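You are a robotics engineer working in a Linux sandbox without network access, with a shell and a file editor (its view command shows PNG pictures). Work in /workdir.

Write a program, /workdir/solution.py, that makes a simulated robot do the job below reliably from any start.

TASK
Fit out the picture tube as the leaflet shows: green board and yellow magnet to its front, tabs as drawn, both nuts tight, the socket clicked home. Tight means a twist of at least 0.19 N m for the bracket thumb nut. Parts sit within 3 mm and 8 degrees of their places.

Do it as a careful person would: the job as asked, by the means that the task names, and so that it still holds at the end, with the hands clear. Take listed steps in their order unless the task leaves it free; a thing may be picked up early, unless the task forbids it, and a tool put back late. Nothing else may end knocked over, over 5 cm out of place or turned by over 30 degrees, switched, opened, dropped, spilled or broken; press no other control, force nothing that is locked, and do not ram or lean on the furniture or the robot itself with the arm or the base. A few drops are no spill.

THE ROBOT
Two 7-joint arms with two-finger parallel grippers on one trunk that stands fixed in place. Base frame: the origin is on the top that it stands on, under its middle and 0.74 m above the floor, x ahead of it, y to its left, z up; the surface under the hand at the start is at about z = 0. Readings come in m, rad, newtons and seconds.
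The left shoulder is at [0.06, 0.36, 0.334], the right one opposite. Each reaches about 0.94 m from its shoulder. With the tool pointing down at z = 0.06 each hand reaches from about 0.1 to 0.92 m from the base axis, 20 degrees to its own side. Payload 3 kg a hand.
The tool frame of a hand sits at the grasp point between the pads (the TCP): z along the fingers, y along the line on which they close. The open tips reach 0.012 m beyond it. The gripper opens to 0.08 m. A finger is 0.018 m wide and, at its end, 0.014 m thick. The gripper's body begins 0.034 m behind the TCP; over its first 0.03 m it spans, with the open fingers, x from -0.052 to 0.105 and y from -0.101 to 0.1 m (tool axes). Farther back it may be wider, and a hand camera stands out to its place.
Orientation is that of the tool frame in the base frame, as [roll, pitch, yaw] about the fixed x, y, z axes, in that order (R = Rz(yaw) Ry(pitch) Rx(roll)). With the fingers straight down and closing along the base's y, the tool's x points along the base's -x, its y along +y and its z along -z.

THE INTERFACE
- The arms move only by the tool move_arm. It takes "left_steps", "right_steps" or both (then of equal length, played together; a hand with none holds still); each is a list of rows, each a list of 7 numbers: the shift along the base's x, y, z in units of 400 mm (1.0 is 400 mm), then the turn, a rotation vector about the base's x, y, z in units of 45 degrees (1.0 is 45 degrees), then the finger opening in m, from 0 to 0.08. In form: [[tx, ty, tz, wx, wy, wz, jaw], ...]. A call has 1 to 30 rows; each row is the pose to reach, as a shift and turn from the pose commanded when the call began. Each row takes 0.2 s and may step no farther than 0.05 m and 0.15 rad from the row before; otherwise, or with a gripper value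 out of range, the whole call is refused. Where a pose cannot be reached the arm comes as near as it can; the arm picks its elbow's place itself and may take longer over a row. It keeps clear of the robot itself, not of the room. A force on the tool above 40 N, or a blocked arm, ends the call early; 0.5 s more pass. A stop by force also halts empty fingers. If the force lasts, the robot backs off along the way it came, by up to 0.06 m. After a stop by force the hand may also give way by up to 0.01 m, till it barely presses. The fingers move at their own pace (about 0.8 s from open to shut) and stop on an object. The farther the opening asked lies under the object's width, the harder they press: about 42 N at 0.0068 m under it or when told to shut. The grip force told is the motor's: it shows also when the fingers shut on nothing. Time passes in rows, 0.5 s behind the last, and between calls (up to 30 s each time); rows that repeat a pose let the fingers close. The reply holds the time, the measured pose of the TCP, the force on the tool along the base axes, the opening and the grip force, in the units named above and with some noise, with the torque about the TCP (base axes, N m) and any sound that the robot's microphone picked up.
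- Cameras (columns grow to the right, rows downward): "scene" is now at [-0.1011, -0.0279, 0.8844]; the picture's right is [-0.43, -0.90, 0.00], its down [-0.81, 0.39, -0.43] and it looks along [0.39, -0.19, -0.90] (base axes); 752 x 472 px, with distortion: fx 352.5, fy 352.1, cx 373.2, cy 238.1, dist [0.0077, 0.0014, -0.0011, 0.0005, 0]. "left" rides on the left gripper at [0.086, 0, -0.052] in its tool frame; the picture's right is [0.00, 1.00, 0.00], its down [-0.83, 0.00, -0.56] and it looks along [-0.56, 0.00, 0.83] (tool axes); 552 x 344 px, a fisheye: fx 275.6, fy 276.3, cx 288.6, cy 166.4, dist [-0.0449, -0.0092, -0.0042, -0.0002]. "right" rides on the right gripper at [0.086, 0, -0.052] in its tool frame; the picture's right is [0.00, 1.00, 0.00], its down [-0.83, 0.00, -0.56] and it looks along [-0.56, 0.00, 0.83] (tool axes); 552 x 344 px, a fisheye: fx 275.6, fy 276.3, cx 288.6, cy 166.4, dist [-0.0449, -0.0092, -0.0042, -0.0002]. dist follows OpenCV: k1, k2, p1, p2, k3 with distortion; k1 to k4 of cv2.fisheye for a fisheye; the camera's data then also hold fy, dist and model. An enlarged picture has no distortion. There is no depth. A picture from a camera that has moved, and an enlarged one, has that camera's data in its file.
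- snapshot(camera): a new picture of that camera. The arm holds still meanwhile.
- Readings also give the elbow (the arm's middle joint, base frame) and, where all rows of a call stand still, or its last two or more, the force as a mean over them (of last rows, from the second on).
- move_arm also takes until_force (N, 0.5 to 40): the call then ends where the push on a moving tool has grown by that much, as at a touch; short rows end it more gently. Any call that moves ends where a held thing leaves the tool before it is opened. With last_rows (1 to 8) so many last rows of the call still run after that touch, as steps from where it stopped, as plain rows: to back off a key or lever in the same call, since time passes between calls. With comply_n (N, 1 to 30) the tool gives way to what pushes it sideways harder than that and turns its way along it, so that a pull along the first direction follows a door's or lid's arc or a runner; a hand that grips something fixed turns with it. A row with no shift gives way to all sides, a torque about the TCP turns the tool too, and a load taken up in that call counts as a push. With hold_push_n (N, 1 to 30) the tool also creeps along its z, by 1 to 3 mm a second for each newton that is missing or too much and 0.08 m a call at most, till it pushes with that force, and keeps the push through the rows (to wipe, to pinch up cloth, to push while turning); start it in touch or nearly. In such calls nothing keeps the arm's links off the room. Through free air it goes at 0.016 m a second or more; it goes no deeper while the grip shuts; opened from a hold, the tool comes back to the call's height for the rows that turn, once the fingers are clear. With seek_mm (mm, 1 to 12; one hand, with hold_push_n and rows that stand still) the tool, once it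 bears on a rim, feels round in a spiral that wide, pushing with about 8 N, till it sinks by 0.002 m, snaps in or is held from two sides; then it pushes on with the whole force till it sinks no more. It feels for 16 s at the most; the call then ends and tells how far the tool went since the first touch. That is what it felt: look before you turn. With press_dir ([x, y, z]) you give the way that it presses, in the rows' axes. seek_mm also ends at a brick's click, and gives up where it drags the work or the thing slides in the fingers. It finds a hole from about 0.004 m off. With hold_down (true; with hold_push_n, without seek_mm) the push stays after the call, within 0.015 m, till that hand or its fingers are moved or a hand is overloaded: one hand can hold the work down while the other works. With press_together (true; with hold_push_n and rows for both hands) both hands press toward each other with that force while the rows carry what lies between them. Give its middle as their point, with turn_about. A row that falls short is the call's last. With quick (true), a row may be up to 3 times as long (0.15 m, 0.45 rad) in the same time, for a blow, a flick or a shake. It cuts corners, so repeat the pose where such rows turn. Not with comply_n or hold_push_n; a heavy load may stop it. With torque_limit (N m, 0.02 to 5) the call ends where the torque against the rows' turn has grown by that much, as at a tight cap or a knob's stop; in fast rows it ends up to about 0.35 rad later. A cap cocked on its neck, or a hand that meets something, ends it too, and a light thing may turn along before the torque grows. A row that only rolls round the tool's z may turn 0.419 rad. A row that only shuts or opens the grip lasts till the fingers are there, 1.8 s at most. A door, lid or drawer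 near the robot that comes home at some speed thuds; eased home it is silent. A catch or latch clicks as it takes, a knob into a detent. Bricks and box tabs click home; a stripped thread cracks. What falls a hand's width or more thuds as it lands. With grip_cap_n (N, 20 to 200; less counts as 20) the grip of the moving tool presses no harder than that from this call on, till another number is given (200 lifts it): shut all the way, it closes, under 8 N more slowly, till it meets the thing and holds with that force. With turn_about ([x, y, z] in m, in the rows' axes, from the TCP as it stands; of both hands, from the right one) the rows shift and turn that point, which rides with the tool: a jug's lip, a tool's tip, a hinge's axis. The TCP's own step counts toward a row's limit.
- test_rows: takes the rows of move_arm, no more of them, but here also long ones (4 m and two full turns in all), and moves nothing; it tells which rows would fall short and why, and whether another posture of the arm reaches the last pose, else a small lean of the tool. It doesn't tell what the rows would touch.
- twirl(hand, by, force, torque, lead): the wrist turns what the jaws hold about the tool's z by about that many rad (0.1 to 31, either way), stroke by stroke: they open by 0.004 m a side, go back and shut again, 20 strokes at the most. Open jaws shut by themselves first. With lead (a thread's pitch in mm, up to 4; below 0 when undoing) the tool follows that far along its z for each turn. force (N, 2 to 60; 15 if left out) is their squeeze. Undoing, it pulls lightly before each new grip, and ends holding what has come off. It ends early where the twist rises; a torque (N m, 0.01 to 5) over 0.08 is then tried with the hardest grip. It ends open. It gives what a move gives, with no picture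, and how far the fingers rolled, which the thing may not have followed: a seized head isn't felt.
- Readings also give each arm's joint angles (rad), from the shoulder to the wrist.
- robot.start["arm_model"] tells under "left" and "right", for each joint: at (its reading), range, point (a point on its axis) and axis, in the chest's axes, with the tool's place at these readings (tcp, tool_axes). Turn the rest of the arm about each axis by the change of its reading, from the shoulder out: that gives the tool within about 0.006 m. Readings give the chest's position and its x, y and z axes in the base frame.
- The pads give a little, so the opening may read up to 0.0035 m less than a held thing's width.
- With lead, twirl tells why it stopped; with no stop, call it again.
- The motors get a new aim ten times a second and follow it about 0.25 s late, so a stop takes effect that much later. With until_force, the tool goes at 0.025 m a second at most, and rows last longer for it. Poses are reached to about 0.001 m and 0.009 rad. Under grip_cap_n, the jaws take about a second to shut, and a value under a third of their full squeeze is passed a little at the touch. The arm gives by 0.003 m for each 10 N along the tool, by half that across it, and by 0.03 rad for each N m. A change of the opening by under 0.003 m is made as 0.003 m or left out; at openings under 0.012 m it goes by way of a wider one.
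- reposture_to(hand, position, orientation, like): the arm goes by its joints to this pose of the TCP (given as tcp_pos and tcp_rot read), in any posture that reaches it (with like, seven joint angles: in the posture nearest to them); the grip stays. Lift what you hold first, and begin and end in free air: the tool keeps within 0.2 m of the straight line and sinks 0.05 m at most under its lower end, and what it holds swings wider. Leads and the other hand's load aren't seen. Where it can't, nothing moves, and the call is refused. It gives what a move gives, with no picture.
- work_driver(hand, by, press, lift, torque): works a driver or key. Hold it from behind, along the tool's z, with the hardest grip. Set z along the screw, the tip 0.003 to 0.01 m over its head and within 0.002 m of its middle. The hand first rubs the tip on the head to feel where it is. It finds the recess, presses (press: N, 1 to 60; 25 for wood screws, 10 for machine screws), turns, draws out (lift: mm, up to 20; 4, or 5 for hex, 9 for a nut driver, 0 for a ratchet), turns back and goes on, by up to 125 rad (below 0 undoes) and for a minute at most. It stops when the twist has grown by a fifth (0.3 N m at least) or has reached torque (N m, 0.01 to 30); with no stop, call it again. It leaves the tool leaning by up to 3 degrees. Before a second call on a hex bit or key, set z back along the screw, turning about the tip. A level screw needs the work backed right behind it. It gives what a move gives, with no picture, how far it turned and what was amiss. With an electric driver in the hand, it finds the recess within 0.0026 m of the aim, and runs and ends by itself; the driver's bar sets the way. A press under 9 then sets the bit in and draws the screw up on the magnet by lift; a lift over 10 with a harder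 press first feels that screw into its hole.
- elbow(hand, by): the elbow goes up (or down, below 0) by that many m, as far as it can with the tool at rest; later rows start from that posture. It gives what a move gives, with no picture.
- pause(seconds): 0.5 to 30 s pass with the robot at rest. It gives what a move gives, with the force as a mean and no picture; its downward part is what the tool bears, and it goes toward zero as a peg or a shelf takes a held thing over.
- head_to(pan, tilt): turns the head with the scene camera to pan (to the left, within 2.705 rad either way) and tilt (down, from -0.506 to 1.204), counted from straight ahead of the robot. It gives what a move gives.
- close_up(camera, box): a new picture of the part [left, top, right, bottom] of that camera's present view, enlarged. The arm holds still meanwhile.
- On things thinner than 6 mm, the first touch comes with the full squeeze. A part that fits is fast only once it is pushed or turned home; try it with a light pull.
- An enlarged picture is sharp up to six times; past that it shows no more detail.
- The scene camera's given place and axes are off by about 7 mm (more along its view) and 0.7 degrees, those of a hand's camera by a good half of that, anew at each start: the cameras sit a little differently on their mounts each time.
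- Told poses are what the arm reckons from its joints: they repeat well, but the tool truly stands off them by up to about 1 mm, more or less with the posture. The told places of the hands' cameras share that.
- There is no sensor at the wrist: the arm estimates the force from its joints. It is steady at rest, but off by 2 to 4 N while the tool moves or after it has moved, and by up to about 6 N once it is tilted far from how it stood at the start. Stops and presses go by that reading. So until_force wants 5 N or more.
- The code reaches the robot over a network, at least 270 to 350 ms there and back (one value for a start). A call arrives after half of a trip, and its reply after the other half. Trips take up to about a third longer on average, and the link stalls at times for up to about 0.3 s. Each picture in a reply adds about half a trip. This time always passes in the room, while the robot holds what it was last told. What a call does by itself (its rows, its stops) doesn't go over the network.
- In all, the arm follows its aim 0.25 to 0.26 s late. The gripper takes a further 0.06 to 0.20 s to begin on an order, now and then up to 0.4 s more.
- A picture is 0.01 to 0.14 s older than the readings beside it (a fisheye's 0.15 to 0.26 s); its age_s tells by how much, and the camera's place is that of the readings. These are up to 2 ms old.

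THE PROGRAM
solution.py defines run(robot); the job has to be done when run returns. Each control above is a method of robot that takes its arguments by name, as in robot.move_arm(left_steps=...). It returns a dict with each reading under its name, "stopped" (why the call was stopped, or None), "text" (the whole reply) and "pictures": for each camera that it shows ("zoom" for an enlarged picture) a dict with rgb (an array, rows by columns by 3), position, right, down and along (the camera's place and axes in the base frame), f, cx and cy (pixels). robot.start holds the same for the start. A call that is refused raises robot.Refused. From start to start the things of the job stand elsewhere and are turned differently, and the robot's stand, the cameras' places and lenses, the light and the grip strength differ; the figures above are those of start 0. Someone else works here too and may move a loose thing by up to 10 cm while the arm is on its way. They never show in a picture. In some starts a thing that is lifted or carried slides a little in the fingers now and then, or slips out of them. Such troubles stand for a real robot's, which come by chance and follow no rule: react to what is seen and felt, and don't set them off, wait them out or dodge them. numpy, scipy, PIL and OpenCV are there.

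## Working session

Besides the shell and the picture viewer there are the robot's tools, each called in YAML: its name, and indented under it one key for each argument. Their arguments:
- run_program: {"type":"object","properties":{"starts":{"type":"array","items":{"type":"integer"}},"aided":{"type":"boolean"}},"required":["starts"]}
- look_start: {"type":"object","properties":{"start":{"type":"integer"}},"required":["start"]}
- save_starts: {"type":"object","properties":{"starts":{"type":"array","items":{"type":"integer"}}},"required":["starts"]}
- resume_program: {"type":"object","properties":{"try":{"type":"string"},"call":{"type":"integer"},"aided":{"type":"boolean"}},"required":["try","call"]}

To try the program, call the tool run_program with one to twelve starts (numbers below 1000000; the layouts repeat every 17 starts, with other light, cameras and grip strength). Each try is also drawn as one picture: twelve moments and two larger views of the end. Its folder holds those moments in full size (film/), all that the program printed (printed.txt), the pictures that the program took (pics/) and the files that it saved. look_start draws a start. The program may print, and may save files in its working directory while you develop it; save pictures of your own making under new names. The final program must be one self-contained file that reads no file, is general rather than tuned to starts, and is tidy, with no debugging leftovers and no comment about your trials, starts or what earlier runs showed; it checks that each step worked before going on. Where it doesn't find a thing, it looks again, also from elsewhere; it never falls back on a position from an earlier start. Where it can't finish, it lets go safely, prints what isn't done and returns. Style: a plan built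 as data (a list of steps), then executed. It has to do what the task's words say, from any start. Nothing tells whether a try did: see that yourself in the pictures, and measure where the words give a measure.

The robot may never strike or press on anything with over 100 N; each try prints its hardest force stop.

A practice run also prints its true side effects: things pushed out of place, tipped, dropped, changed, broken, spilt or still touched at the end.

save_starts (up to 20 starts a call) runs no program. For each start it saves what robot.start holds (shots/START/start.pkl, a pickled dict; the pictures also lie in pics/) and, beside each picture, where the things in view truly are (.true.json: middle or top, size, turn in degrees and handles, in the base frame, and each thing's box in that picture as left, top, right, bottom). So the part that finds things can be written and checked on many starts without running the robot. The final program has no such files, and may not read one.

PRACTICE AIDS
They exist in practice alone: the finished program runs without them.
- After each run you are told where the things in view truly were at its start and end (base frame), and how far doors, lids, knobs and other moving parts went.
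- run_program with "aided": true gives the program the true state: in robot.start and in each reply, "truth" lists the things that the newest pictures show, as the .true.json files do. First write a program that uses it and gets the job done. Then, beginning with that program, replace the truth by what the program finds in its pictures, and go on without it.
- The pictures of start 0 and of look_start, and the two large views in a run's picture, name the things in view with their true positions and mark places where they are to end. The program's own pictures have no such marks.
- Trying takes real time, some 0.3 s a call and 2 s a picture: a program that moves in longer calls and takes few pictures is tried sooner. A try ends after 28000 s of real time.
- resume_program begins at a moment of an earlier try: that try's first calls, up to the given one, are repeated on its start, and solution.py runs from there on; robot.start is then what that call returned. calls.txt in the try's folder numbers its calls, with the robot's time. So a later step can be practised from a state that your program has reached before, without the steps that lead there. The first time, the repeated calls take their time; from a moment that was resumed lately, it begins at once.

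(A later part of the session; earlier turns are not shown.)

```bash
cd /workdir; cat src/g_plan.py src/h_eye.py src/y_plan.py
```

```text
# ---------------------------------------------------------------- choosing grips

CARRY = .180                        # height of a held part's underside while it is moved over the tube


@dataclass(frozen=True)
class Seat:
    """Where a part belongs, in the tube's frame."""
    part: Part
    height: float
    turn: float = 0.0
    post: int = 0                   # on the neck (0), or on the post to the left (1) or right (-1) of the tube's x
    gates: tuple = (.168,)          # heights of the underside just before it has to pass over something

    def pose(self, tube):
        return tube @ level((0, self.post * POST_SPAN, self.height), self.turn)


@dataclass(frozen=True)
class Grip:
    """How the tool stands on a part: the camera's side from the part's x, the lean, and the shift to that side."""
    side: float
    lean: float
    slide: float = 0.0
    floor: float = 0.0              # how high over the bench the part lies

    def pad_drop(self):
        """How far the pads' lowest corner hangs under their middle."""
        return .009 * (np.cos(self.lean) + abs(np.sin(self.lean)))

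    def height_on(self, part):
        """Height of the pads' middle over the part's underside, with the whole hand clear of the bench."""
        body = (HAND_BODY - (0, 0, PAD_MIDDLE)) @ tool_pose((0, 0, 0), 0, self.lean)[2, :3]
        return max(part.grip_height, max(self.pad_drop() + .001, .002 - body.min()) - self.floor)

    def tool_on(self, part):
        """The tool's pose in the part's frame."""
        T = tool_pose(heading(self.side) * self.slide + UP * self.height_on(part), self.side, self.lean)
        return shifted(T, -PAD_MIDDLE * T[:3, 2])

    def suits(self, part):
        """Whether the pads get enough of the part, and keep off its nose."""
        overlap = part.height - self.height_on(part) + self.pad_drop()
        return overlap > min(.0045, 0.7 * part.height) and abs(wrap(self.side, np.pi)) <= part.free


def at_height(T, z):
    return shifted(T, UP * (z - T[2, 3]))


def lowest(seat, tool):
    """How low the hand can bring a part's underside before the gripper's body nears the tube's pins."""
    if seat.part in (BRACKET, NUT):
        return seat.height
    palm = apply(tool, np.array([0, 0, -PALM]))
    over = palm[2] + (np.hypot(*palm[:2]) - .006) * np.tan(np.arccos(-tool[2, 2]))
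    return max(seat.height, PIN_TOP + .004 - over)


def beside(part, goal, tool, tube):
    """The pose of a held part at which the camera sees both it and the tube's pins."""
    T = pose((*tube[:2, 3], CARRY)) @ pose(-goal[:3, 3]) @ goal
    toward = heading(azimuth_of((goal @ tool)[:3, 1 if part is BRACKET else 0]))
    room = .03 if part is BRACKET else .016
    return shifted(T, -toward * ((part.outline() @ goal[:3, :3].T @ toward).max() + room))


def alike(part, T):
    """The poses in which a part looks as it does at T."""
    n = part.symmetry or 18
    return [T @ level((0, 0, 0), k * 2 * np.pi / n) for k in range(n)]


def turned_like(part, T, other):
    """T, turned to lie as near to the azimuth of `other` as the part's symmetry allows."""
    turn = azimuth_of(other[:3, 0]) - azimuth_of(T[:3, 0])
    return pose(T[:3, 3], UP * (turn - (wrap(turn, 2 * np.pi / part.symmetry) if part.symmetry else 0))) @ pose(-T[:3, 3]) @ T


@dataclass
class Choice:
    """A way to move a part: taken at the pose `start` with `grip`, it is brought to the pose `goal`."""
    score: float = 0.0
    grip: Grip = None
    start: np.ndarray = None
    goal: np.ndarray = None


class Grips:
    """Finds grips in which the arm can both take a part and bring it to its place."""

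    def __init__(self, arm):
        self.arm = arm

    def score(self, tools, jaw):
        found = self.arm.course(tools, hand_points(jaw), keep=1)
        return found[0][0] if found else 0

    def at_bench(self, part, T, tool):
        return self.score([shifted(T @ tool, UP * HOVER * t) for t in (1, .5, 0)], part.opening())

    @staticmethod
    def way_in(seat, goal, tool, tube):
        """The tool's poses from beside the neck down to the seat."""
        heights = np.linspace(CARRY, lowest(seat, tool) + .006, 3)
        return [T @ tool for T in [beside(seat.part, goal, tool, tube)] + [at_height(goal, z) for z in heights]]

    def for_tube(self, seat, tube, floor):
        """The grips that can fit a part, the best first."""
        part, goal = seat.part, seat.pose(tube)
        if part is BRACKET:
            options = [(T, Grip(0, lean * DEG, slide, floor)) for T in alike(part, goal) for lean in (35, 40, 45)
                       for slide in (-.05, -.06)]
        else:
            toward, options = azimuth_of(self.arm.kin.shoulder - goal[:3, 3]), []
            for azimuth in toward + np.arange(-90, 91, 15) * DEG:
                T = turned_like(part, goal, level((0, 0, 0), azimuth))
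                side = round(wrap(azimuth - azimuth_of(T[:3, 0])), 4)
                options += [(T, Grip(side, lean * DEG)) for lean in ((25, 35, 45) if part is NUT else (35, 40, 45))]
        fits = [Choice(self.score(self.way_in(seat, T, grip.tool_on(part), tube), 2 * part.radius + .008), grip, goal=T)
                for T, grip in options if grip.suits(part)]
        return sorted([fit for fit in fits if fit.score > 0], key=lambda fit: -fit.score)

    def direct(self, part, T, fits):
        """The best of `fits` in which the part can be taken from T."""
        best, tried = Choice(), set()
        for fit in fits:
            if fit.score > best.score and fit.grip not in tried:
                tried.add(fit.grip)
                for start in alike(part, T):
                    ease = self.at_bench(part, start, fit.grip.tool_on(part))
                    score = min(fit.score, ease) + 0.01 * ease
                    if score > best.score:
                        best = replace(fit, score=score, start=start)
        return best

    def by_way_of(self, part, T, fits, spots):
        """The best way to move a part to one of `spots`, turned so that it can be fitted from there."""
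        grips = [Grip(side * DEG, lean * DEG) for lean in (-20, 0, 20, 35, 45, 55) for side in range(0, 360, 15)]
        takes = [Choice(self.at_bench(part, T, grip.tool_on(part)) * (1 - 0.2 * abs(grip.lean - 20 * DEG)), grip, T)
                 for grip in grips if grip.suits(part)]
        takes = sorted([take for take in takes if take.score > 0], key=lambda take: -take.score)[:8]
        best = Choice()
        for spot in spots:
            for turn in np.arange(12) * 30 * DEG:
                laid, onward = level(spot, turn), None
                for take in takes:
                    if take.score > best.score:
                        score = min(take.score, self.at_bench(part, laid, take.grip.tool_on(part)))
                        if score > best.score:
                            onward = onward or self.direct(part, laid, fits[:6])
                            if min(score, onward.score) > best.score:
                                best = replace(take, score=min(score, onward.score), goal=laid)
                if not takes or best.score > 0.9 * min(takes[0].score, fits[0].score):
                    return best
        return best

# ---------------------------------------------------------------- the hand's camera

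class Eye:
    """The right hand's camera."""

    def __init__(self, arm):
        self.arm, self.mount = arm, np.eye(4)
        self.lens = View(arm.robot.start["pictures"]["right"])
        self.on_tool = np.linalg.inv(arm.T) @ self.lens.told

    def whole(self):
        return View(self.arm.robot.snapshot(camera="right")["pictures"]["right"], self.mount)

    def cut(self, box):
        reply = self.arm.robot.close_up(camera="right", box=[float(side) for side in box])
        return View(reply["pictures"]["zoom"], self.mount)

    def zoom(self, points, margin):
        """An enlarged picture of some points, with a margin round them."""
        self.lens.T = self.arm.T @ self.on_tool @ self.mount
        pixels, size = self.lens.project(points), np.array(self.lens.rgb.shape[1::-1])
        half = np.clip(np.ptp(pixels, axis=0).max() / 2 + margin * self.lens.scale(points.mean(0)), 40, size[1] / 2 - 1)
        middle = np.clip((pixels.min(0) + pixels.max(0)) / 2, half + .5, size - half - .5)
        return self.cut([*middle - half, *middle + half])

    def tool_to_see(self, point, azimuth, lean, distance):
        """The tool's pose at which the camera looks at a point from a distance."""
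        T = tool_pose((0, 0, 0), azimuth, lean)
        return shifted(T, point - apply(T @ self.on_tool, UP * distance))

# ---------------------------------------------------------------- the plan

TAB = 47.5 * DEG                    # from the tube's front to each centring ring's tab, as the leaflet draws them
NUTS = [Seat(NUT, .113, post=post, gates=(STUD_TOP + .004,)) for post in (1, -1)]
SEATS = [Seat(CUSHION, .068), Seat(YOKE, .076), Seat(BRACKET, .108, 90 * DEG, gates=(.168, STUD_TOP + .004)), *NUTS,
         Seat(RED, .113, -TAB), Seat(BLUE, .121, TAB), Seat(MAGNET, .129), Seat(TRAP, .143),
         Seat(SOCKET, .164, gates=(PIN_TOP + .003,))]

PLAN = [("take the left hand out of the way", Job.clear_left_hand),
        ("find the tube", Job.locate_tube),
        ("calibrate the hand's camera", Job.calibrate),
        ("find the parts", Job.locate_parts),
        *[(f"fit the {seat.part.name}", Job.fit, seat) for seat in SEATS[:5]],
        *[("tighten a bracket thumb nut", Job.tighten, seat) for seat in NUTS],
        *[(f"fit the {seat.part.name}", Job.fit, seat) for seat in SEATS[5:]],
        ("take the hand clear", Job.withdraw)]
ATTEMPTS = 5


def attempt(job, name, action, *arguments):
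    """Do one step; after trouble, get clear and try again. Tells whether it worked."""
    for tried in range(ATTEMPTS):
        try:
            if tried:
                job.back_off()
            action(job, *arguments)
            return True
        except (Failed, job.robot.Refused) as trouble:
            print(f"{name}: {trouble}")
    return False


def run(robot):
    job = Job(robot)
    for k, step in enumerate(PLAN):
        if not attempt(job, *step):
            attempt(job, "let go", Job.back_off)
            print("Not done: " + "; ".join(name for name, *_ in PLAN[k:]))
            return
    print("The picture tube is fitted out.")
```

```bash
cd /workdir; cat src/i_job.py
```

```text
# ---------------------------------------------------------------- the job

WALL = Block((1.24, -.3), 0, (.5, 1.5), 1.5)
UNSEEN = Block((.64, -.3), 0, (.5, 1.5), Relief.CEILING)    # where things may stand, before the bench is known
LEFT_REST = np.array([.40, .38, .40])
SURVEY_HEIGHT = .35
LOOKOUTS = [(.30, -.70, 38), (.36, -.58, 15), (.30, -.45, 38), (.36, -.33, 15), (.30, -.20, 38), (.36, -.08, 15),
            (.30, .05, 38)]                                 # x, y and lean, with the camera toward the robot
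LOOKOUTS_BEHIND = [(.56, -.10), (.56, -.35), (.56, -.60)]   # with the camera away from it, looking back
TILE = (158, 0, 418, 260)                                   # the part of the picture that the fingers leave free
SEEN, SURE = 0.47, 0.55                                     # the share of edges that tells a part: close, from afar
KIT = .48                                                   # the tube's own parts lie within this distance of it
STROKE, TURNING_HEIGHT, TURNING_JAW = 1.56, .132, .034
TIGHT = 0.25                                                # N m; the task asks for 0.19
GIVE = 0.1 * MM                                             # how far the hand yields for each newton sideways


class Job:
    """What is known of the bench, and the things that the robot can do on it."""

    def __init__(self, robot):
        self.robot, self.arm = robot, Arm(robot)
        self.eye, self.grips = Eye(self.arm), Grips(self.arm)
        self.bench = self.tube = self.relief = None
        self.tiles, self.wholes, self.rounds = [], [], 0    # the last pictures of the bench
        self.things, self.rests, self.strangers = None, [], []
        self.fitted = []                                    # the seats that have their part
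        self.held = self.tool = None                        # the part in the hand, and the tool's pose in its frame

    # ------------------------------------------------------------ getting to know the bench

    def clear_left_hand(self):
        """Lift both hands over everything on the bench, and take the left one out of the way."""
        start = np.array(self.robot.start["left_tcp_pos"])
        way = [start, np.maximum(start, (-1, -1, LEFT_REST[2])), LEFT_REST]
        rows = [p for a, b in zip(way, way[1:]) for p in np.linspace(a, b, int(np.linalg.norm(b - a) / .045) + 2)[1:]]
        reply = self.robot.move_arm(left_steps=[[*map(float, (p - start) / 0.4), 0, 0, 0, 0.08] for p in rows])
        if np.linalg.norm(reply["left_tcp_pos"] - LEFT_REST) > .05:
            raise Failed("the left hand didn't get there")
        if self.arm.T[2, 3] < SURVEY_HEIGHT - .02:
            self.arm.glide(at_height(self.arm.T, SURVEY_HEIGHT))

    def furnish(self, without=None):
        """Tell the arm what stands in the room."""
        room = [WALL, UNSEEN]
        if self.relief:
            room = [WALL, self.relief, *self.rests, *tube_obstacles(self.tube)]
            room += [o for s in self.fitted if s is not without for o in s.part.obstacles(s.pose(self.tube))]
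            room += [o for t in self.things or [] if t is not without for o in t.part.obstacles(t.T)]
        self.arm.space.room = room

    def look_round(self):
        """Take pictures of the whole bench from above, each time from somewhat other places."""
        aside, turn = [(0, 0), (.05, 12), (-.05, -12)][self.rounds % 3]
        self.rounds, self.tiles, self.wholes = self.rounds + 1, [], []
        self.furnish()
        if self.arm.jaw < .08:
            self.arm.set_jaw(.08)
        poses = [tool_pose((x, y + aside, SURVEY_HEIGHT), (180 + turn) * DEG, lean * DEG) for x, y, lean in LOOKOUTS]
        poses += [tool_pose((x, y + aside, SURVEY_HEIGHT), 0) for x, y in LOOKOUTS_BEHIND]
        for k, T in enumerate(poses):
            try:
                self.arm.reach([T])
            except NoWay:
                continue
            self.wholes.append(self.eye.whole())
            if k < len(LOOKOUTS):
                self.tiles.append(self.eye.cut(TILE))
        if not self.tiles:
            raise NoWay("the arm can't look at the bench")
        self.bench = bench_chroma(self.tiles)

    def map_bench(self):
        """Work out what stands on the bench, besides the robot, the tube and its parts."""
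        self.relief = Relief(self.wholes + self.tiles, self.bench)
        foot = self.arm.kin.shoulder[:2]
        self.relief.leave_out([Pillar(foot - (x, 0), .095, 0) for x in (.005, .04, .08)] + [Pillar((0, 0), .05, 0)], .012)
        self.relief.leave_out([*tube_obstacles(self.tube), *self.rests], .015)
        self.relief.leave_out([o for t in self.things or [] for o in t.part.obstacles(t.T)], .015)
        self.furnish()

    def locate_tube(self):
        self.look_round()
        self.tube = find_tube(self.tiles, self.bench)
        if self.tube is None:
            raise Failed("the tube wasn't seen")
        self.map_bench()

    def calibrate(self):
        """Find how the camera sits on the hand, from pictures of the tube from three sides."""
        cap, views = apply(self.tube, UP * CAP_TOP), []
        toward = azimuth_of(self.arm.kin.shoulder - cap) + self.arm.space.random.uniform(-5, 5) * DEG
        self.eye.mount = np.eye(4)
        for side, lean, distance in [(-60, 35, .15), (0, 45, .12), (60, 35, .15)]:
            self.arm.reach([self.eye.tool_to_see(cap, toward + side * DEG, lean * DEG, distance)])
            views.append(self.eye.zoom(np.vstack([apply(self.tube, STAND[:, 0]), cap]), .02))
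        slack = (.01, .01, 0, 0, 0, .05) + 3 * (.004,) + 3 * (.006,)
        T, _ = fit_edges(views, STAND, self.tube, slack, .008)
        pins = [find_pins(view, T, .005) for view in views]
        if any(p is None for p in pins):
            raise Failed("the tube's pins weren't seen")
        marks = [(UP * PIN_TOP, view.project(p)) for view, p in zip(views, pins)]
        for view in views:
            view.T = view.told
        T, share = fit_edges(views, STAND, T, slack, .008, marks)
        if share < 0.4:
            raise Failed("the pictures of the tube don't agree")
        self.tube, self.eye.mount = T, np.linalg.inv(views[0].told) @ views[0].T
        for view in self.tiles + self.wholes:
            view.T = view.told @ self.eye.mount

    def take_stock(self):
        """Find the parts that are still to be fitted, in the last pictures of the bench or else in new ones."""
        if not self.tiles:
            self.look_round()
        wanted = [seat.part for seat in SEATS if seat not in self.fitted]
        taken, self.things = tube_obstacles(self.tube)[:1], []
        found = [(score, part, T) for part in dict.fromkeys(wanted) for score, T in find_parts(self.tiles, self.bench, part)]
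        for score, part, T in sorted(found, key=lambda f: -f[0]):
            place = T[:3, 3] * (1, 1, 0)
            others = taken + [o for p, o in self.strangers if p is part]
            if (part in wanted and score > SURE and np.linalg.norm(place - self.tube[:3, 3]) < KIT
                    and nearest(others, place[None, None])[0] > 0):
                wanted.remove(part)
                self.things.append(Thing(part, T))
                taken += part.obstacles(T)
                if T[2, 3] > 0 and not self.rests:
                    self.rests = [Block(place, azimuth_of(T[:3, 0]), REST_HALF, REST_TOP)]
        self.map_bench()
        self.tiles = []
        return wanted

    def locate_parts(self):
        missing = self.take_stock()
        if missing and self.rounds < 3:
            raise Failed("not seen: " + ", ".join(part.name for part in missing))

    # ------------------------------------------------------------ measuring

    def gauge_tube(self):
        """Measure the tube anew from where the hand is: its turn by the stand, its place by the pins."""
        view = self.eye.zoom(apply(self.tube, STAND[:, 0]), .015)
        T, share = fit_edges([view], STAND, self.tube, (.004, .004, .001, 0, 0, .03), .005)
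        T = T if share > 0.15 else self.tube
        pins = find_pins(self.eye.zoom(apply(T, CAP[:, 0] + UP * CAP_TOP), .012), T, .008)
        if pins is None:
            raise Failed("the tube's pins weren't seen")
        self.tube = level(pins * (1, 1, 0), azimuth_of(T[:3, 0]))

    def gauge_hold(self):
        """Measure how the part sits in the hand."""
        part, T = self.held, self.arm.T @ np.linalg.inv(self.tool)
        view, edges = self.eye.zoom(apply(T, part.outline()), .012), part.edges()
        turn = .08 if part.symmetry else 0
        firm, loose = (.002, .002, .001, .005, .005, turn), (.002, .002, .004, .1, .1, turn)
        best, share = fit_edges([view], edges, T, loose if part is BRACKET else firm, 2 * MM)
        starts = [T, best]
        if share < 0.6:
            across = self.arm.T[:3, 1]
            for drop in (0, .004, .008):
                starts += [turned_like(part, S, T) for _, S in sightings(view, self.bench, part, T[:3, 3] - UP * drop, .012, 2)]
            starts += [pose(self.arm.T[:3, 3], across * tilt * DEG) @ pose(-self.arm.T[:3, 3]) @ T for tilt in (-20, -10, 10, 20)]
        other, more = max([fit_edges([view], edges, S, loose, 2 * MM) for S in starts], key=lambda fit: fit[1])
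        if more > share + 0.08:
            best, share = other, more
        if share < 0.4:
            raise Failed(f"the {part.name} doesn't sit in the hand as it should")
        self.tool = np.linalg.inv(best) @ self.arm.T

    def check_hold(self):
        if abs(self.arm.width - 2 * self.held.radius) > .005 or self.arm.squeeze < 2:
            part, self.held, self.arm.load, self.things = self.held, None, None, None
            raise Failed(f"the {part.name} isn't in the hand")

    # ------------------------------------------------------------ moving parts

    def pick(self, thing, choice):
        """Look at a part from close by, take it and lift it."""
        arm, part, tool = self.arm, thing.part, choice.grip.tool_on(thing.part)
        self.furnish()
        arm.set_jaw(part.opening())
        arm.reach([shifted(choice.start @ tool, UP * HOVER * t) for t in (1, .5)])
        view = self.eye.zoom(apply(thing.T, part.outline()), .016)
        share, T = (sightings(view, self.bench, part, thing.T[:3, 3], .014) or [(0, None)])[0]
        if share < SEEN:
            self.things = None
            if share > 0.25:
                self.strangers.append((part, Pillar(T[:3, 3], .004, 1)))
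            raise Failed(f"the {part.name} isn't where it was")
        thing.T = T = turned_like(part, at_height(T, thing.T[2, 3]), choice.start)
        self.furnish(without=thing)
        if np.linalg.norm(turn_between(T, choice.start)) > 15 * DEG or not self.grips.at_bench(part, T, tool):
            raise Failed(f"the {part.name} lies otherwise than it seemed")
        arm.glide(shifted(T @ tool, UP * (part.height + .012)))
        arm.lower(T @ tool, until_force=10)
        if arm.T[2, 3] - (T @ tool)[2, 3] > .003:
            self.things = None
            raise Bumped(f"the hand met something beside the {part.name}")
        arm.set_jaw(part.squeeze)
        self.held, self.tool = part, np.linalg.inv(T) @ arm.T
        self.things = [t for t in self.things if t is not thing]
        self.check_hold()
        arm.load = apply(np.linalg.inv(self.tool), part.outline())
        arm.nudge(UP * HOVER)
        self.check_hold()

    def release(self):
        self.arm.set_jaw(self.held.opening())
        self.held = self.arm.load = None

    def free_spots(self, count=3):
        """Places on the bench with much room round them, where the arm works easily."""
        grid = plane(np.array([.3, -.3, 0]), .4, .02).reshape(-1, 3)
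        radius = np.linalg.norm(grid[:, :2] - self.arm.kin.shoulder[:2], axis=1)
        grid = grid[(radius > .28) & (radius < .5) & (grid[:, 0] > .15)]
        room = nearest(self.arm.space.room, grid[:, None], within=.12) - 0.1 * np.linalg.norm(grid - self.tube[:3, 3], axis=1)
        spots = []
        for spot in grid[np.argsort(-room)]:
            if len(spots) < count and all(np.linalg.norm(spot - other) > .08 for other in spots):
                spots.append(spot)
        return spots

    def lay_down(self, T=None):
        """Set the held part on the bench: at T, or else wherever there is room."""
        arm, part = self.arm, self.held
        self.furnish()
        if T is None:
            places = [level(spot, turn * DEG) for spot in self.free_spots() for turn in range(0, 360, 30)]
            T = max(places, key=lambda T: self.grips.at_bench(part, T, self.tool))
        arm.reach([shifted(T @ self.tool, UP * HOVER * t) for t in (1, .5)])
        self.check_hold()
        arm.nudge(-UP * HOVER / 2)
        arm.lower(shifted(T @ self.tool, -UP * MM), until_force=8)
        self.release()
        arm.nudge(UP * HOVER)
        if self.things is not None:
            self.things.append(Thing(part, T))

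    def fetch(self, seat):
        """Take a part in a grip that can fit it, if need be after moving it to a better place; gives its goal."""
        part = seat.part
        if not any(t.part is part for t in self.things or []) and part in self.take_stock() \
                and not any(t.part is part for t in self.things):
            raise Failed(f"the {part.name} wasn't seen")
        for moved in range(3):
            ways = []
            for thing in [t for t in self.things if t.part is part]:
                self.furnish(without=thing)
                fits = self.grips.for_tube(seat, self.tube, thing.T[2, 3])
                if not fits:
                    raise NoWay(f"no grip can fit the {part.name}")
                ways.append((self.grips.direct(part, thing.T, fits), thing))
            way, thing = max(ways, key=lambda w: w[0].score)
            if way.score < min(.05, 0.7 * fits[0].score) and part is not BRACKET and not (moved and way.score):
                self.furnish(without=thing)
                detour = self.grips.by_way_of(part, thing.T, fits, [thing.T[:3, 3], *self.free_spots()])
                if detour.score > 1.2 * way.score:
                    self.pick(thing, detour)
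                    self.lay_down(detour.goal)
                    continue
            if way.score:
                self.pick(thing, way)
                return way.goal
            break
        raise NoWay(f"the arm can't take the {part.name}")

    # ------------------------------------------------------------ fitting

    def underside(self):
        return (self.arm.T @ np.linalg.inv(self.tool))[2, 3]

    def thread(self, seat, goal, miss):
        """Measure the held part against the tube and lower it to its seat; tells whether it got there."""
        arm, part = self.arm, self.held
        self.gauge_hold()
        self.gauge_tube()
        goal = shifted(turned_like(part, seat.pose(self.tube), goal), miss[0] * heading(azimuth_of(arm.T[:3, 0])) + miss[1] * arm.T[:3, 1])
        self.furnish()
        if not self.grips.score(self.grips.way_in(seat, goal, self.tool, self.tube), 2 * part.radius + .008):
            raise NoWay(f"the {part.name} can't be fitted as it sits in the hand")
        low = THREAD_START if part is NUT else lowest(seat, self.tool)
        arm.glide(at_height(goal, CARRY + .002) @ self.tool)
        for height in (*seat.gates, low - (0 if low > seat.height and part is not NUT else .004)):
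            arm.lower(at_height(goal, height) @ self.tool, until_force=8)
            self.check_hold()
            if arm.stopped:
                break
        return self.underside() < low + .003

    def click_home(self):
        """Press the socket till it clicks, and try it with a light pull."""
        for push in (12, 20, 28):
            self.arm.lower(shifted(self.arm.T, -UP * .016), step=MM, until_force=push)
            self.arm.glide(shifted(self.arm.T, UP * .009), step=MM, until_force=7)
            if self.arm.stopped and self.underside() < SEATS[-1].height + .003:
                return self.arm.lower(shifted(self.arm.T, -UP * .008), step=MM, until_force=8)
        raise Failed("the socket didn't click home")

    def fit(self, seat):
        """Fetch a part, put it on the tube, and see that it sits as it should."""
        arm, part = self.arm, seat.part
        if seat not in self.fitted:
            goal = self.fetch(seat)
            self.furnish()
            arm.reach(self.grips.way_in(seat, goal, self.tool, self.tube))
            for miss in [(0, 0), (0, 0), (.7, 0), (-.7, 0), (0, .7), (0, -.7)]:
                self.check_hold()
                if self.thread(seat, goal, np.array(miss) * MM):
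                    break
                arm.nudge(UP * (CARRY + .002 - self.underside()))
                arm.glide(beside(part, goal, self.tool, self.tube) @ self.tool)
            else:
                raise Failed(f"the {part.name} doesn't go on")
            if part is SOCKET:
                self.click_home()
            rise = CARRY + .01 - self.underside()
            self.release()
            self.fitted.append(seat)
            arm.nudge(UP * rise)
        self.inspect(seat)

    def inspect(self, seat):
        pass

    def tighten(self, seat):
        """Run a nut down, stroke by stroke, till it stands a twist of TIGHT."""
        arm, centre = self.arm, seat.pose(self.tube)[:3, 3]
        outward = azimuth_of(centre - self.tube[:3, 3])

        def tool(height, turn):
            return tool_pose((*centre[:2], height), outward + turn * STROKE)

        self.furnish(without=seat)
        arm.set_jaw(TURNING_JAW)
        arm.reach([tool(.16, t) for t in (-.5, -.25, 0, .25, .5)] + [tool(TURNING_HEIGHT, t) for t in (.5, .25, 0, -.25, -.5)])
        around = box_points((-.015, .015), (-.015, .015), (0, .025), 1) + centre
        views = [self.eye.zoom(around, .005)]
        arm.glide(tool(.16, .5))
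        views.append(self.eye.zoom(around, .005))
        T, share = max([fit_edges(views, NUT.edges(), level((*centre[:2], z)), (.002, .002, .002, 0, 0, 0), 2 * MM)
                        for z in np.linspace(seat.height, THREAD_START, 3)], key=lambda fit: fit[1])
        if share < 0.25:
            raise Failed("the nut isn't seen on its stud")
        centre = T[:3, 3]
        arm.glide(tool(.145, .5))
        arm.lower(tool(TURNING_HEIGHT, .5), until_force=10)
        if arm.stopped:
            raise Bumped("the hand met something beside the nut")
        self.turn_nut(outward + STROKE / 2)
        arm.glide(tool_pose((*arm.T[:2, 3], CARRY + .01), azimuth_of(arm.T[:3, 0])))

    def turn_nut(self, start):
        """Turn the nut between the open fingers. The hand yields to side forces, as the tube stands loose."""
        arm, still = self.arm, np.zeros(3)
        sweep, stops = (.25, .5, .75, 1, 1), 0

        def side_force(jaw):
            arm.play([(still, still, jaw)] * 3)
            return arm.force * (1, 1, 0)

        def rows(shift, begin, end, jaw):
            return [(shift, -UP * (begin + (end - begin) * t), jaw) for t in sweep]

        free = side_force(TURNING_JAW)
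        for _ in range(18):
            pushed = side_force(0) - free
            if abs(arm.width - 2 * NUT.radius) > .004:
                raise Failed("the nut isn't between the fingers")
            arm.play(rows(pushed * GIVE, 0, STROKE, 0) + rows(pushed * GIVE, 0, STROKE, 0)[-1:], torque_limit=TIGHT)
            stops = stops + 1 if arm.stopped and "torque" in arm.stopped else 0
            back = wrap(azimuth_of(arm.T[:3, 0]) - start)
            if stops == 2:
                arm.play(rows(still, 0, min(0.6, back + STROKE), 0))
                arm.set_jaw(TURNING_JAW)
                return
            shift = (arm.force * (1, 1, 0) - side_force(TURNING_JAW)) * GIVE
            back = wrap(azimuth_of(arm.T[:3, 0]) - start)
            strokes = [(shift, -UP * back, 0), *rows(shift, back, back + STROKE, 0),
                       (shift, -UP * (back + STROKE), TURNING_JAW), *rows(shift, back + STROKE, back, TURNING_JAW)]
            arm.play(rows(shift, 0, back, TURNING_JAW) + (0 if stops else 2) * strokes + strokes[-1:])
            free = arm.force * (1, 1, 0)
        raise Failed("the nut doesn't come tight")

    # ------------------------------------------------------------ after trouble, and at the end

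    def back_off(self):
        """Get the hand empty and clear of everything."""
        arm = self.arm
        if self.held and (abs(arm.width - 2 * self.held.radius) > .005 or arm.squeeze < 2):
            self.held = arm.load = self.things = None
        if not self.held and arm.jaw < .03:
            arm.set_jaw(max(TURNING_JAW, arm.width + .01))
        near_tube = self.tube is not None and np.linalg.norm(arm.T[:2, 3] - self.tube[:2, 3]) < .1
        rise = (CARRY + .035 if near_tube else HOVER + .02) - arm.T[2, 3]
        if rise > 0:
            arm.nudge(UP * rise, until_force=15)
        if self.held:
            self.lay_down()

    def withdraw(self):
        self.furnish()
        self.arm.reach([tool_pose((*self.arm.T[:2, 3], SURVEY_HEIGHT), azimuth_of(self.arm.T[:3, 0]), 30 * DEG)])
```

```bash
cd /workdir; cat dev/log.py dev/common.py dev/vis.py dev/vm.py; ls runs; ls shots | head -50
```

```text
# ---------------------------------------------------------------- development log
import pickle, time
np.set_printoptions(precision=4, suppress=True, linewidth=220)
import builtins
LOG=open('log.txt','w')
def log(*a,**k): builtins.print(*a,file=LOG,flush=True)
class Logged:
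    def __init__(s, robot):
        s.r=robot; s.start=robot.start; s.Refused=robot.Refused; s.n=0; s.truth={}; s.tag=''; s.shots=[]; s.learn(robot.start)
    def learn(s,o):
        for t in o.get('truth') or []:
            k=t['name']
            if k=='bracket thumb nut':
                old=[q for q in s.truth if q.startswith(k)]
                near=[q for q in old if np.linalg.norm(np.subtract(s.truth[q]['centre'],t['centre']))<0.02]
                k=near[0] if near else k+str(len(old))
            s.truth[k]=t
    def __getattr__(s,name):
        f=getattr(s.r,name)
        def call(**kw):
            t=time.time()
            try: o=f(**kw)
            except s.Refused as e:
                log('   REFUSED',name,str(e)[:200],np.round(kw.get('like',[]),2).tolist()); raise
            s.n+=1; s.learn(o)
            extra=[l for l in o['text'].split('\n') if not l.startswith(('left','right_','chest','head','time','right joints allow')) and 'of its own' not in l]
            if name in('snapshot','close_up'): log('   #%d %s %s'%(s.n,name,s.tag),flush=True)
            elif 'right_tcp_pos' in o:
                log('   #%d %s t=%.0f (%.1f) p=%s w=%.4f F=%s Tz=%s'%(s.n,name[:6],o['time_s'],time.time()-t,o['right_tcp_pos'],o['right_width'],o['right_contact_force'],o['right_ft_torque'][2]),*(['q=%s'%np.round(o['right_joint angles'],2).tolist()] if name=='reposture_to' else []),(o['stopped'] or '')[:110],*[e[:110] for e in extra if e!=o['stopped'] and 'stops so far' not in e],flush=True)
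            return o
        return call
import pickle,time,json,sys,os,glob
exec(''.join(open(f).read() for f in sorted(glob.glob('/workdir/src/[a-y]_*.py'))))
np.set_printoptions(precision=3,suppress=True,linewidth=200)
PARTS={p.name:p for p in (CUSHION,YOKE,BRACKET,NUT,RED,BLUE,MAGNET,TRAP,SOCKET)}
class Fake:
    class Refused(Exception): pass
    def __init__(s,n): s.start=pickle.load(open(f'/workdir/shots/{n}/start.pkl','rb'))
def part_pose(t):
    p=PARTS[t['name']]; az=(t['yaw']-(0 if p is BRACKET else 90))*DEG
    c=np.array(t['centre'],float); c[2]=t['foot_top_z'][0] if 'foot_top_z' in t else p.lies_at[0]
    if p.nose: c-=heading(az)*(p.nose.reach-max(p.radius,p.foot))/2
    return level(c,az)
def truth(n):
    T={}
    for c in ['scene','right','left']:
        for t in json.load(open(f'/workdir/shots/{n}/pics/000_{c}.true.json'))['things']: T[(t['name'],tuple(t['centre']))]=t
    return list(T.values())
TY={0:-.4,1:-.25,2:-.45,3:-.4,4:-.25,5:-.35,6:-.4,7:-.35,8:-.35,9:-.35,10:-.4,11:-.35,12:-.35,13:-.45,14:-.35,15:-.45,16:-.35}
def fixed_room(things,ty):
    room=[Block((0.125,ty-0.323),0,(0.135,0.055),0.105),Block((0.15,ty-0.6),0,(0.1,0.2),0.11),Block((0.414,ty-0.565),0,(0.097,0.21),0.265,0.5)]
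    for t in things:
        if t['name']=='picture tube leaflet': room.append(Block(t['centre'],(t['yaw']+90)*DEG,(0.097,0.21),0.265,0.5))
        if t['name']=='bracket rest': room.append(Block(t['centre'],t['yaw']*DEG,(0.022,0.045),0.014))
    return room
def all_truth(n):
    """things of a layout"""
    return truth(n)
def load(f): return pickle.load(open(f,'rb'))
exec(open('/workdir/dev/common.py').read())
from PIL import Image
RUNS=sorted(glob.glob('/workdir/runs/029_start*')+glob.glob('/workdir/runs/030_start*'),key=lambda r:int(r.split('start')[1]))
RUNS=[r for r in RUNS if os.path.exists(r+'/truth.pkl')]
def tile(ims,cols,out='/workdir/pics/a.png'):
    h=max(i.shape[0] for i in ims); w=max(i.shape[1] for i in ims); rows=(len(ims)+cols-1)//cols
    W=np.zeros((rows*h,cols*w,3),np.uint8)
    for k,i in enumerate(ims):
        i=np.clip(i,0,255)
        if i.ndim==2: i=np.dstack([i]*3)
        W[k//cols*h:k//cols*h+i.shape[0],k%cols*w:k%cols*w+i.shape[1]]=i
    Image.fromarray(W).save(out)
def rectify(v,T,half,n=540,grid=0.005,gamma=1):
    g=plane(np.zeros(3),half,2*half/n)[:n,:n]; im=sample(v.rgb,v.project(apply(T,g)))[::-1].copy()
    im=255*(im/255)**gamma
    if grid:
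        o=im.copy(); c=np.ceil(n/2)
        for k in range(-int(half/grid),int(half/grid)+1):
            i=int(round(k*grid*n/2/half+c)); col=(255,255,0) if k==0 else (0,255,255)
            cv2.line(o,(i,0),(i,n),col,1); cv2.line(o,(0,n-1-i),(n,n-1-i),col,1)
        im=0.8*im+0.2*o
    return im
def overlay(v,edges,T,size=420,crop=1.25,text='',gamma=0.8):
    p=apply(T,edges[:,0]); u=v.project(p); s=v.T[:3,3]-p; ok=(s*(edges[:,2]@T[:3,:3].T)).sum(1)>0.1*np.linalg.norm(s,axis=1)
    c=(u.min(0)+u.max(0))/2; h=(u.max(0)-u.min(0)).max()/2*crop; k=size/2/h
    im=cv2.warpAffine(v.rgb,np.array([[k,0,size/2-k*c[0]],[0,k,size/2-k*c[1]]]),(size,size),flags=cv2.INTER_CUBIC)
    im=(255*(np.clip(im,0,255)/255)**gamma).astype(np.uint8)
    for q in ((u[ok]-c)*k+size/2): cv2.circle(im,tuple(np.rint(q*16).astype(int)),12,(0,255,255),-1,cv2.LINE_AA,4)
    cv2.putText(im,text,(3,14),0,0.45,(255,255,0),1)
    return im
import sys,pickle,glob,numpy as np
from PIL import Image, ImageDraw
def vm(files,cols=4,size=400,out='/workdir/pics/a.png'):
    n=len(files); rows=(n+cols-1)//cols
    W=Image.new('RGB',(size*min(cols,n),size*rows))
    for i,f in enumerate(files):
        im=Image.fromarray(pickle.load(open(f,'rb'))['pic']['rgb']) if f.endswith('pkl') else Image.open(f).convert('RGB')
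        k=size/max(im.size); im=im.resize((int(im.size[0]*k),int(im.size[1]*k)),Image.LANCZOS)
        ImageDraw.Draw(im).text((3,3),f.split('/')[-1][:-4],fill=(255,255,0))
        W.paste(im,((i%cols)*size,(i//cols)*size))
    W.save(out)
if __name__=='__main__': vm(sys.argv[3:],int(sys.argv[1]),int(sys.argv[2]))
002_start0
003_start0
004_start1
005_start1
006_start8
007_start1
008_start1
009_start1
010_start15
011_start15
012_start15
013_start15
014_start15
015_start15
016_start15
017_start15
018_start15
019_start15
020_start15
021_start15
022_start15
023_start15
024_start15
025_start15
026_start15
027_start15
028_start15
029_start17
029_start18
029_start19
029_start20
030_start21
030_start22
030_start23
030_start24
030_start25
030_start26
030_start27
030_start28
030_start29
030_start30
030_start31
030_start33
0
1
10
11
12
13
14
15
16
2
3
4
5
6
7
8
9
```

View /workdir/start0/pics/000_scene.png

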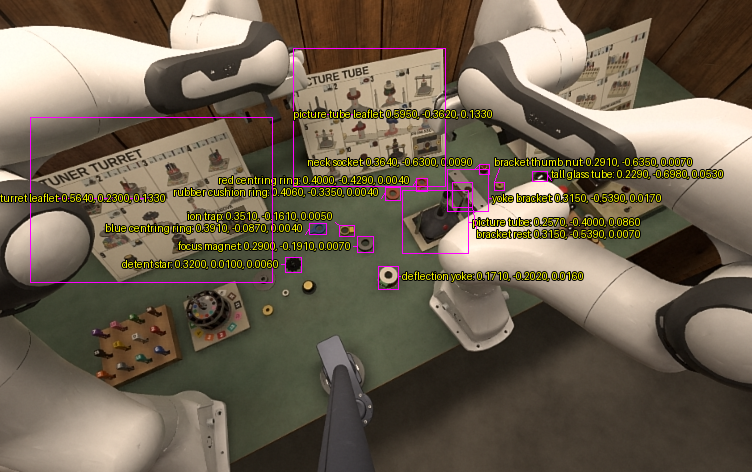

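```bash
cd /workdir; cat dev/r4.py | head -120; ls runs/030_start21; cat dev/v9.py; cat shots/0/pics/000_scene.true.json | head -c 2500
```

```text
def run(robot):
    J=Job(Logged(robot)); s=J; st=s.r.start; A=s.arm
    d=np.array([0.42,0.36,0.35])-st['left_tcp_pos']; n=int(np.linalg.norm(d)/0.045)+1
    s.r.move_arm(left_steps=[[*map(float,d*(i+1)/n/0.4),0,0,0,0.08] for i in range(n)])
    A.space.room=[WALL,Block((0.64,-0.3),0,(0.5,1.5),0.28)]
    for k,(p,az,lean) in enumerate([((0.30,y,0.35),180,26) for y in (-0.63,-0.43,-0.23,-0.03)]+[((0.56,y,0.35),0,0) for y in (-0.15,-0.55)]):
        A.reach([tool_pose(p,az*DEG,lean*DEG)]); s.snap('survey%d'%k)
        if k<4: s.keep(s.r.close_up(camera='right',box=[158,0,418,260]),'tile%d'%k)
    tr=s.r.truth; c=tr['picture tube']['centre']; ty=c[1]; s.tube=level((0.257,ty,0),np.pi)
    s.things=[Thing(PARTS[t['name']],part_pose(t)) for t in tr.values() if t['name'] in PARTS]
    s.fixed=[WALL,Block((0.125,ty-0.323),0,(0.135,0.055),0.105),Block((0.15,ty-0.6),0,(0.1,0.2),0.11),Block((0.414,ty-0.565),0,(0.097,0.21),0.265,0.5),Block((0.564,ty+0.63),0,(0.097,0.21),0.265,0.5)]
    t=lf=tr['picture tube leaflet']; s.fixed.append(Block(t['centre'],(t['yaw']+90)*DEG,(0.097,0.21),0.265,0.5))
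    t=tr['bracket rest']; s.fixed.append(Block(t['centre'],t['yaw']*DEG,(0.022,0.045),0.014))
    s.room(); pickle.dump(tr,open('truth.pkl','wb'))
    L=level(lf['centre'],(lf['yaw']+90)*DEG); P=apply(L,np.array([-0.075,-0.15,-0.085]))
    A.reach([tool_pose((P[0]-0.07,P[1],0.25),np.pi,10*DEG)]); s.zoom(P,0.07,'leaflet')
    toward=azimuth_of(A.kin.shoulder-s.tube[:3,3])
    for k,(a,l,d) in enumerate([(-60,35,.15),(0,45,.11),(60,35,.15)]):
        T=tool_pose((0,0,0),toward+a*DEG,l*DEG); cam=apply(T,np.array([.086,0,-.052])); ax=T[:3,:3]@np.array([-.56,0,.83])
        T[:3,3]=np.array([0.257,ty,0.164])-ax*d-cam
        A.reach([T]); s.zoom(np.array([0.257,ty,0.1]),0.095,'cal%d'%k)
    for th in sorted(s.things,key=lambda t:t.T[1,3]):
        part=th.part; s.room(th)
        takes=[(s.G.at_bench(part,th.T,g)-0.03*abs(g.lean-35*DEG),g) for lean in ((35,45) if part is BRACKET else (0,20,35,50,57)) for side in range(0,360,20) for g in [Grip(side*DEG,lean*DEG,-0.06 if part is BRACKET else 0)] if g.suits(part)]
        sc,grip=max(takes,key=lambda t:t[0]); log(part.name,sc,grip)
        if sc<=0: continue
        tool=th.T@grip.tool_on(part); A.set_jaw(part.opening()); s.room()
        try: A.reach([shifted(tool,UP*HOVER),shifted(tool,UP*HOVER/2)])
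        except NoWay as e: print('NOWAY',e); continue
        s.zoom(th.T[:3,3],0.1 if part is BRACKET else 0.05,'pre_'+part.name.replace(' ','-'))
calls.txt
film
film.png
log.txt
pics
printed.txt
solution.py
truth.pkl
v003_survey0.pkl
v004_tile0.pkl
v006_survey1.pkl
v007_tile1.pkl
v009_survey2.pkl
v010_tile2.pkl
v012_survey3.pkl
v013_tile3.pkl
v015_survey4.pkl
v017_survey5.pkl
v019_leaflet.pkl
v021_cal0.pkl
v023_cal1.pkl
v025_cal2.pkl
v028_pre_yoke-bracket.pkl
v031_pre_bracket-thumb-nut.pkl
v036_pre_neck-socket.pkl
v041_pre_rubber-cushion-ring.pkl
v046_pre_blue-centring-ring.pkl
v051_pre_deflection-yoke.pkl
v058_pre_red-centring-ring.pkl
v062_pre_focus-magnet.pkl
v066_pre_ion-trap.pkl
exec(open('/workdir/dev/vis.py').read()); cal=load('dev/cal.pkl'); ims=[]
for run in [RUNS[int(k)] for k in sys.argv[1:]]:
    M=cal[run][1]; V=[View(load(f)['pic'],M) for f in sorted(glob.glob(run+'/v*survey?.pkl')+glob.glob(run+'/v*tile?.pkl'))]
    b=bench_chroma([v for v in V if v.bend is None]); t=time.time(); R=Relief(V,b); print(run,b,time.time()-t)
    im=cv2.applyColorMap(np.uint8(np.clip(R.heights/0.29*255,0,255)),cv2.COLORMAP_TURBO)[::-1,::-1,::-1]*(R.heights[::-1,::-1,None]>0)
    ims.append(cv2.resize(im,None,fx=2.5,fy=2.5,interpolation=cv2.INTER_NEAREST))
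tile(ims,2)
{"time_s": 0.0, "things": [{"name": "rubber cushion ring", "centre": [0.406, -0.335, 0.004], "size": [0.042, 0.042, 0.008], "yaw": 113.0, "tilt": 0, "foot_top_z": [0.0, 0.008], "box": [385, 187, 400, 200]}, {"name": "deflection yoke", "centre": [0.171, -0.202, 0.016], "size": [0.054, 0.055, 0.032], "yaw": -148.0, "tilt": 0, "foot_top_z": [0.0, 0.032], "box": [378, 266, 398, 289]}, {"name": "yoke bracket", "centre": [0.315, -0.539, 0.017], "size": [0.156, 0.038, 0.005], "yaw": 4.0, "tilt": 0, "foot_top_z": [0.014, 0.019], "box": [447, 169, 488, 211]}, {"name": "red centring ring", "centre": [0.4, -0.429, 0.004], "size": [0.034, 0.048, 0.008], "yaw": -141.0, "tilt": 0, "foot_top_z": [0.0, 0.008], "box": [416, 178, 427, 191]}, {"name": "blue centring ring", "centre": [0.391, -0.087, 0.004], "size": [0.034, 0.048, 0.008], "yaw": -178.0, "tilt": 0, "foot_top_z": [0.0, 0.008], "box": [309, 223, 326, 234]}, {"name": "focus magnet", "centre": [0.29, -0.191, 0.007], "size": [0.045, 0.045, 0.014], "yaw": -97.0, "tilt": 0, "foot_top_z": [0.0, 0.014], "box": [357, 236, 373, 252]}, {"name": "ion trap", "centre": [0.351, -0.161, 0.005], "size": [0.029, 0.04, 0.01], "yaw": -19.0, "tilt": 0, "foot_top_z": [0.0, 0.01], "box": [339, 225, 354, 236]}, {"name": "bracket thumb nut", "centre": [0.157, -0.523, 0.007], "size": [0.026, 0.026, 0.014], "yaw": -157.0, "tilt": 0, "foot_top_z": [0.0, 0.014]}, {"name": "bracket thumb nut", "centre": [0.291, -0.635, 0.007], "size": [0.026, 0.026, 0.014], "yaw": -96.0, "tilt": 0, "foot_top_z": [0.0, 0.014], "box": [494, 182, 504, 190]}, {"name": "neck socket", "centre": [0.364, -0.63, 0.009], "size": [0.026, 0.026, 0.018], "yaw": -165.0, "tilt": 0, "foot_top_z": [0.0, 0.018], "box": [479, 164, 489, 174]}, {"name": "picture tube", "centre": [0.257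, -0.4, 0.086], "size": [0.16, 0.116, 0.172], "yaw": -90.0, "tilt": 0, "foot_top_z": [0.0, 0.172], "box": [402, 190, 468, 253]}, {"name": "bracket rest", "centre": [0.315, -0.539, 0.007], "size": [0.044, 0.09, 0.014], "yaw": -86.0, "tilt": 0, "foot_top_z": [0.0, 0.014], "box": [452, 182, 472, 207]}, {"name": "picture tube leaflet", "centre": [0.595, -0.362, 0.133], "size": [0.42, 0.193, 0.265], "yaw": -99.0, "tilt": 0, "foot_top_z": [0.0, 0.265], "box": [293, 48, 445, 186]}, {"name": "turret leaflet", "centre": [0.564, 0.23, 0.133], "size": [0.42, 0.193, 0.265], "yaw": -90.0, "tilt": 0, "foot_top_z": [0.0, 0.265], "box": [30, 117, 272, 282]}, {"name": "tall glass tube", "centre": [0.229, -0.698, 0.
```

```bash
cd /workdir; df -h . | tail -1; du -sh runs; ls runs/030_start21/pics | head -20; cat runs/030_start21/pics/004*.json | head -c 1200; echo; head -12 runs/030_start21/calls.txt | cut -c1-200; head -20 runs/030_start21/log.txt | cut -c1-220; nproc; free -g
```

```text
/dev/vda        252G  2.4G   79G   3% /
925M	runs
000_left.json
000_left.png
000_right.json
000_right.png
000_scene.json
000_scene.png
004_right.json
004_right.png
005_zoom.json
005_zoom.png
007_right.json
007_right.png
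008_zoom.json
008_zoom.png
011_right.json
011_right.png
012_zoom.json
012_zoom.png
014_right.json
014_right.png
{"position": [0.2445, -0.6307, 0.4344], "right": [0.0012, 1.0, -0.0007], "down": [0.9895, -0.0011, 0.1439], "along": [0.1439, -0.0008, -0.9895], "f": 275.6, "cx": 288.6, "cy": 166.4, "fy": 276.3, "dist": [-0.0449, -0.0092, -0.0042, -0.0002], "model": "fisheye", "age_s": 0.168}
1 3.5 s move_arm
2 5.2 s reposture_to
3 5.6 s snapshot
4 6.2 s close_up
5 7.9 s reposture_to
6 8.3 s snapshot
7 8.9 s close_up
8 11.3 s reposture_to
9 11.7 s snapshot
10 12.3 s close_up
11 16.0 s reposture_to
12 16.4 s snapshot
   #1 move_a t=4 (4.5) p=[0.3795, -0.4842, 0.3168] w=0.0799 F=[0.0, 0.4, 0.0] Tz=-0.09 
   #2 repost t=5 (1.9) p=[0.2993, -0.6306, 0.3499] w=0.0799 F=[0.3, 1.1, 1.2] Tz=0.02 q=[-0.46, -0.38, -0.22, 2.38, -0.34, 1.51, -0.55] 
   #3 snapshot survey0
   #4 close_up survey0
   #5 repost t=8 (2.3) p=[0.3, -0.4295, 0.3503] w=0.0799 F=[-0.6, -1.6, 0.8] Tz=0.19 q=[-0.2, -0.66, -0.0, 2.6, -0.09, 1.65, -0.19] 
   #6 snapshot survey1
   #7 close_up survey1
   #8 repost t=11 (3.7) p=[0.2994, -0.2299, 0.3505] w=0.0799 F=[-0.2, -0.7, 1.3] Tz=0.14 q=[-0.45, -0.8, 0.68, 2.53, 0.45, 1.77, -0.07] 
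   #9 snapshot survey2
   #10 close_up survey2
   #11 repost t=16 (3.9) p=[0.3002, -0.0292, 0.3496] w=0.0799 F=[-0.3, -0.9, 1.3] Tz=0.13 q=[1.02, -0.25, -0.21, 2.27, 0.28, 1.44, 0.74] 
   #12 snapshot survey3
   #13 close_up survey3
   #14 repost t=23 (6.5) p=[0.5597, -0.1495, 0.3499] w=0.0799 F=[-0.7, 1.1, 1.4] Tz=-0.07 q=[1.66, -0.09, -1.24, 2.05, -0.09, 1.12, -2.68] 
   #15 snapshot survey4
   #16 repost t=26 (3.3) p=[0.5593, -0.5503, 0.3495] w=0.0799 F=[-0.7, 1.9, 1.4] Tz=-0.06 q=[1.32, -0.85, -1.35, 2.02, -0.83, 1.43, -2.92] 
   #17 snapshot survey5
   #18 repost t=32 (7.7) p=[0.4505, -0.2885, 0.2497] w=0.0799 F=[0.6, -0.8, 1.9] Tz=0.09 q=[1.55, -0.93, -1.27, 2.47, -0.81, 1.36, 0.83] 
   #19 close_up leaflet
   #20 repost t=35 (2.1) p=[0.2941, -0.2729, 0.2225] w=0.0799 F=[-0.3, 0.0, -0.4] Tz=-0.02 q=[1.24, -1.14, -1.26, 2.81, -0.52, 1.39, 1.29] 
2
               total        used        free      shared  buff/cache   available
Mem:               3           0           3           0           0           3
Swap:              0           0           0
```

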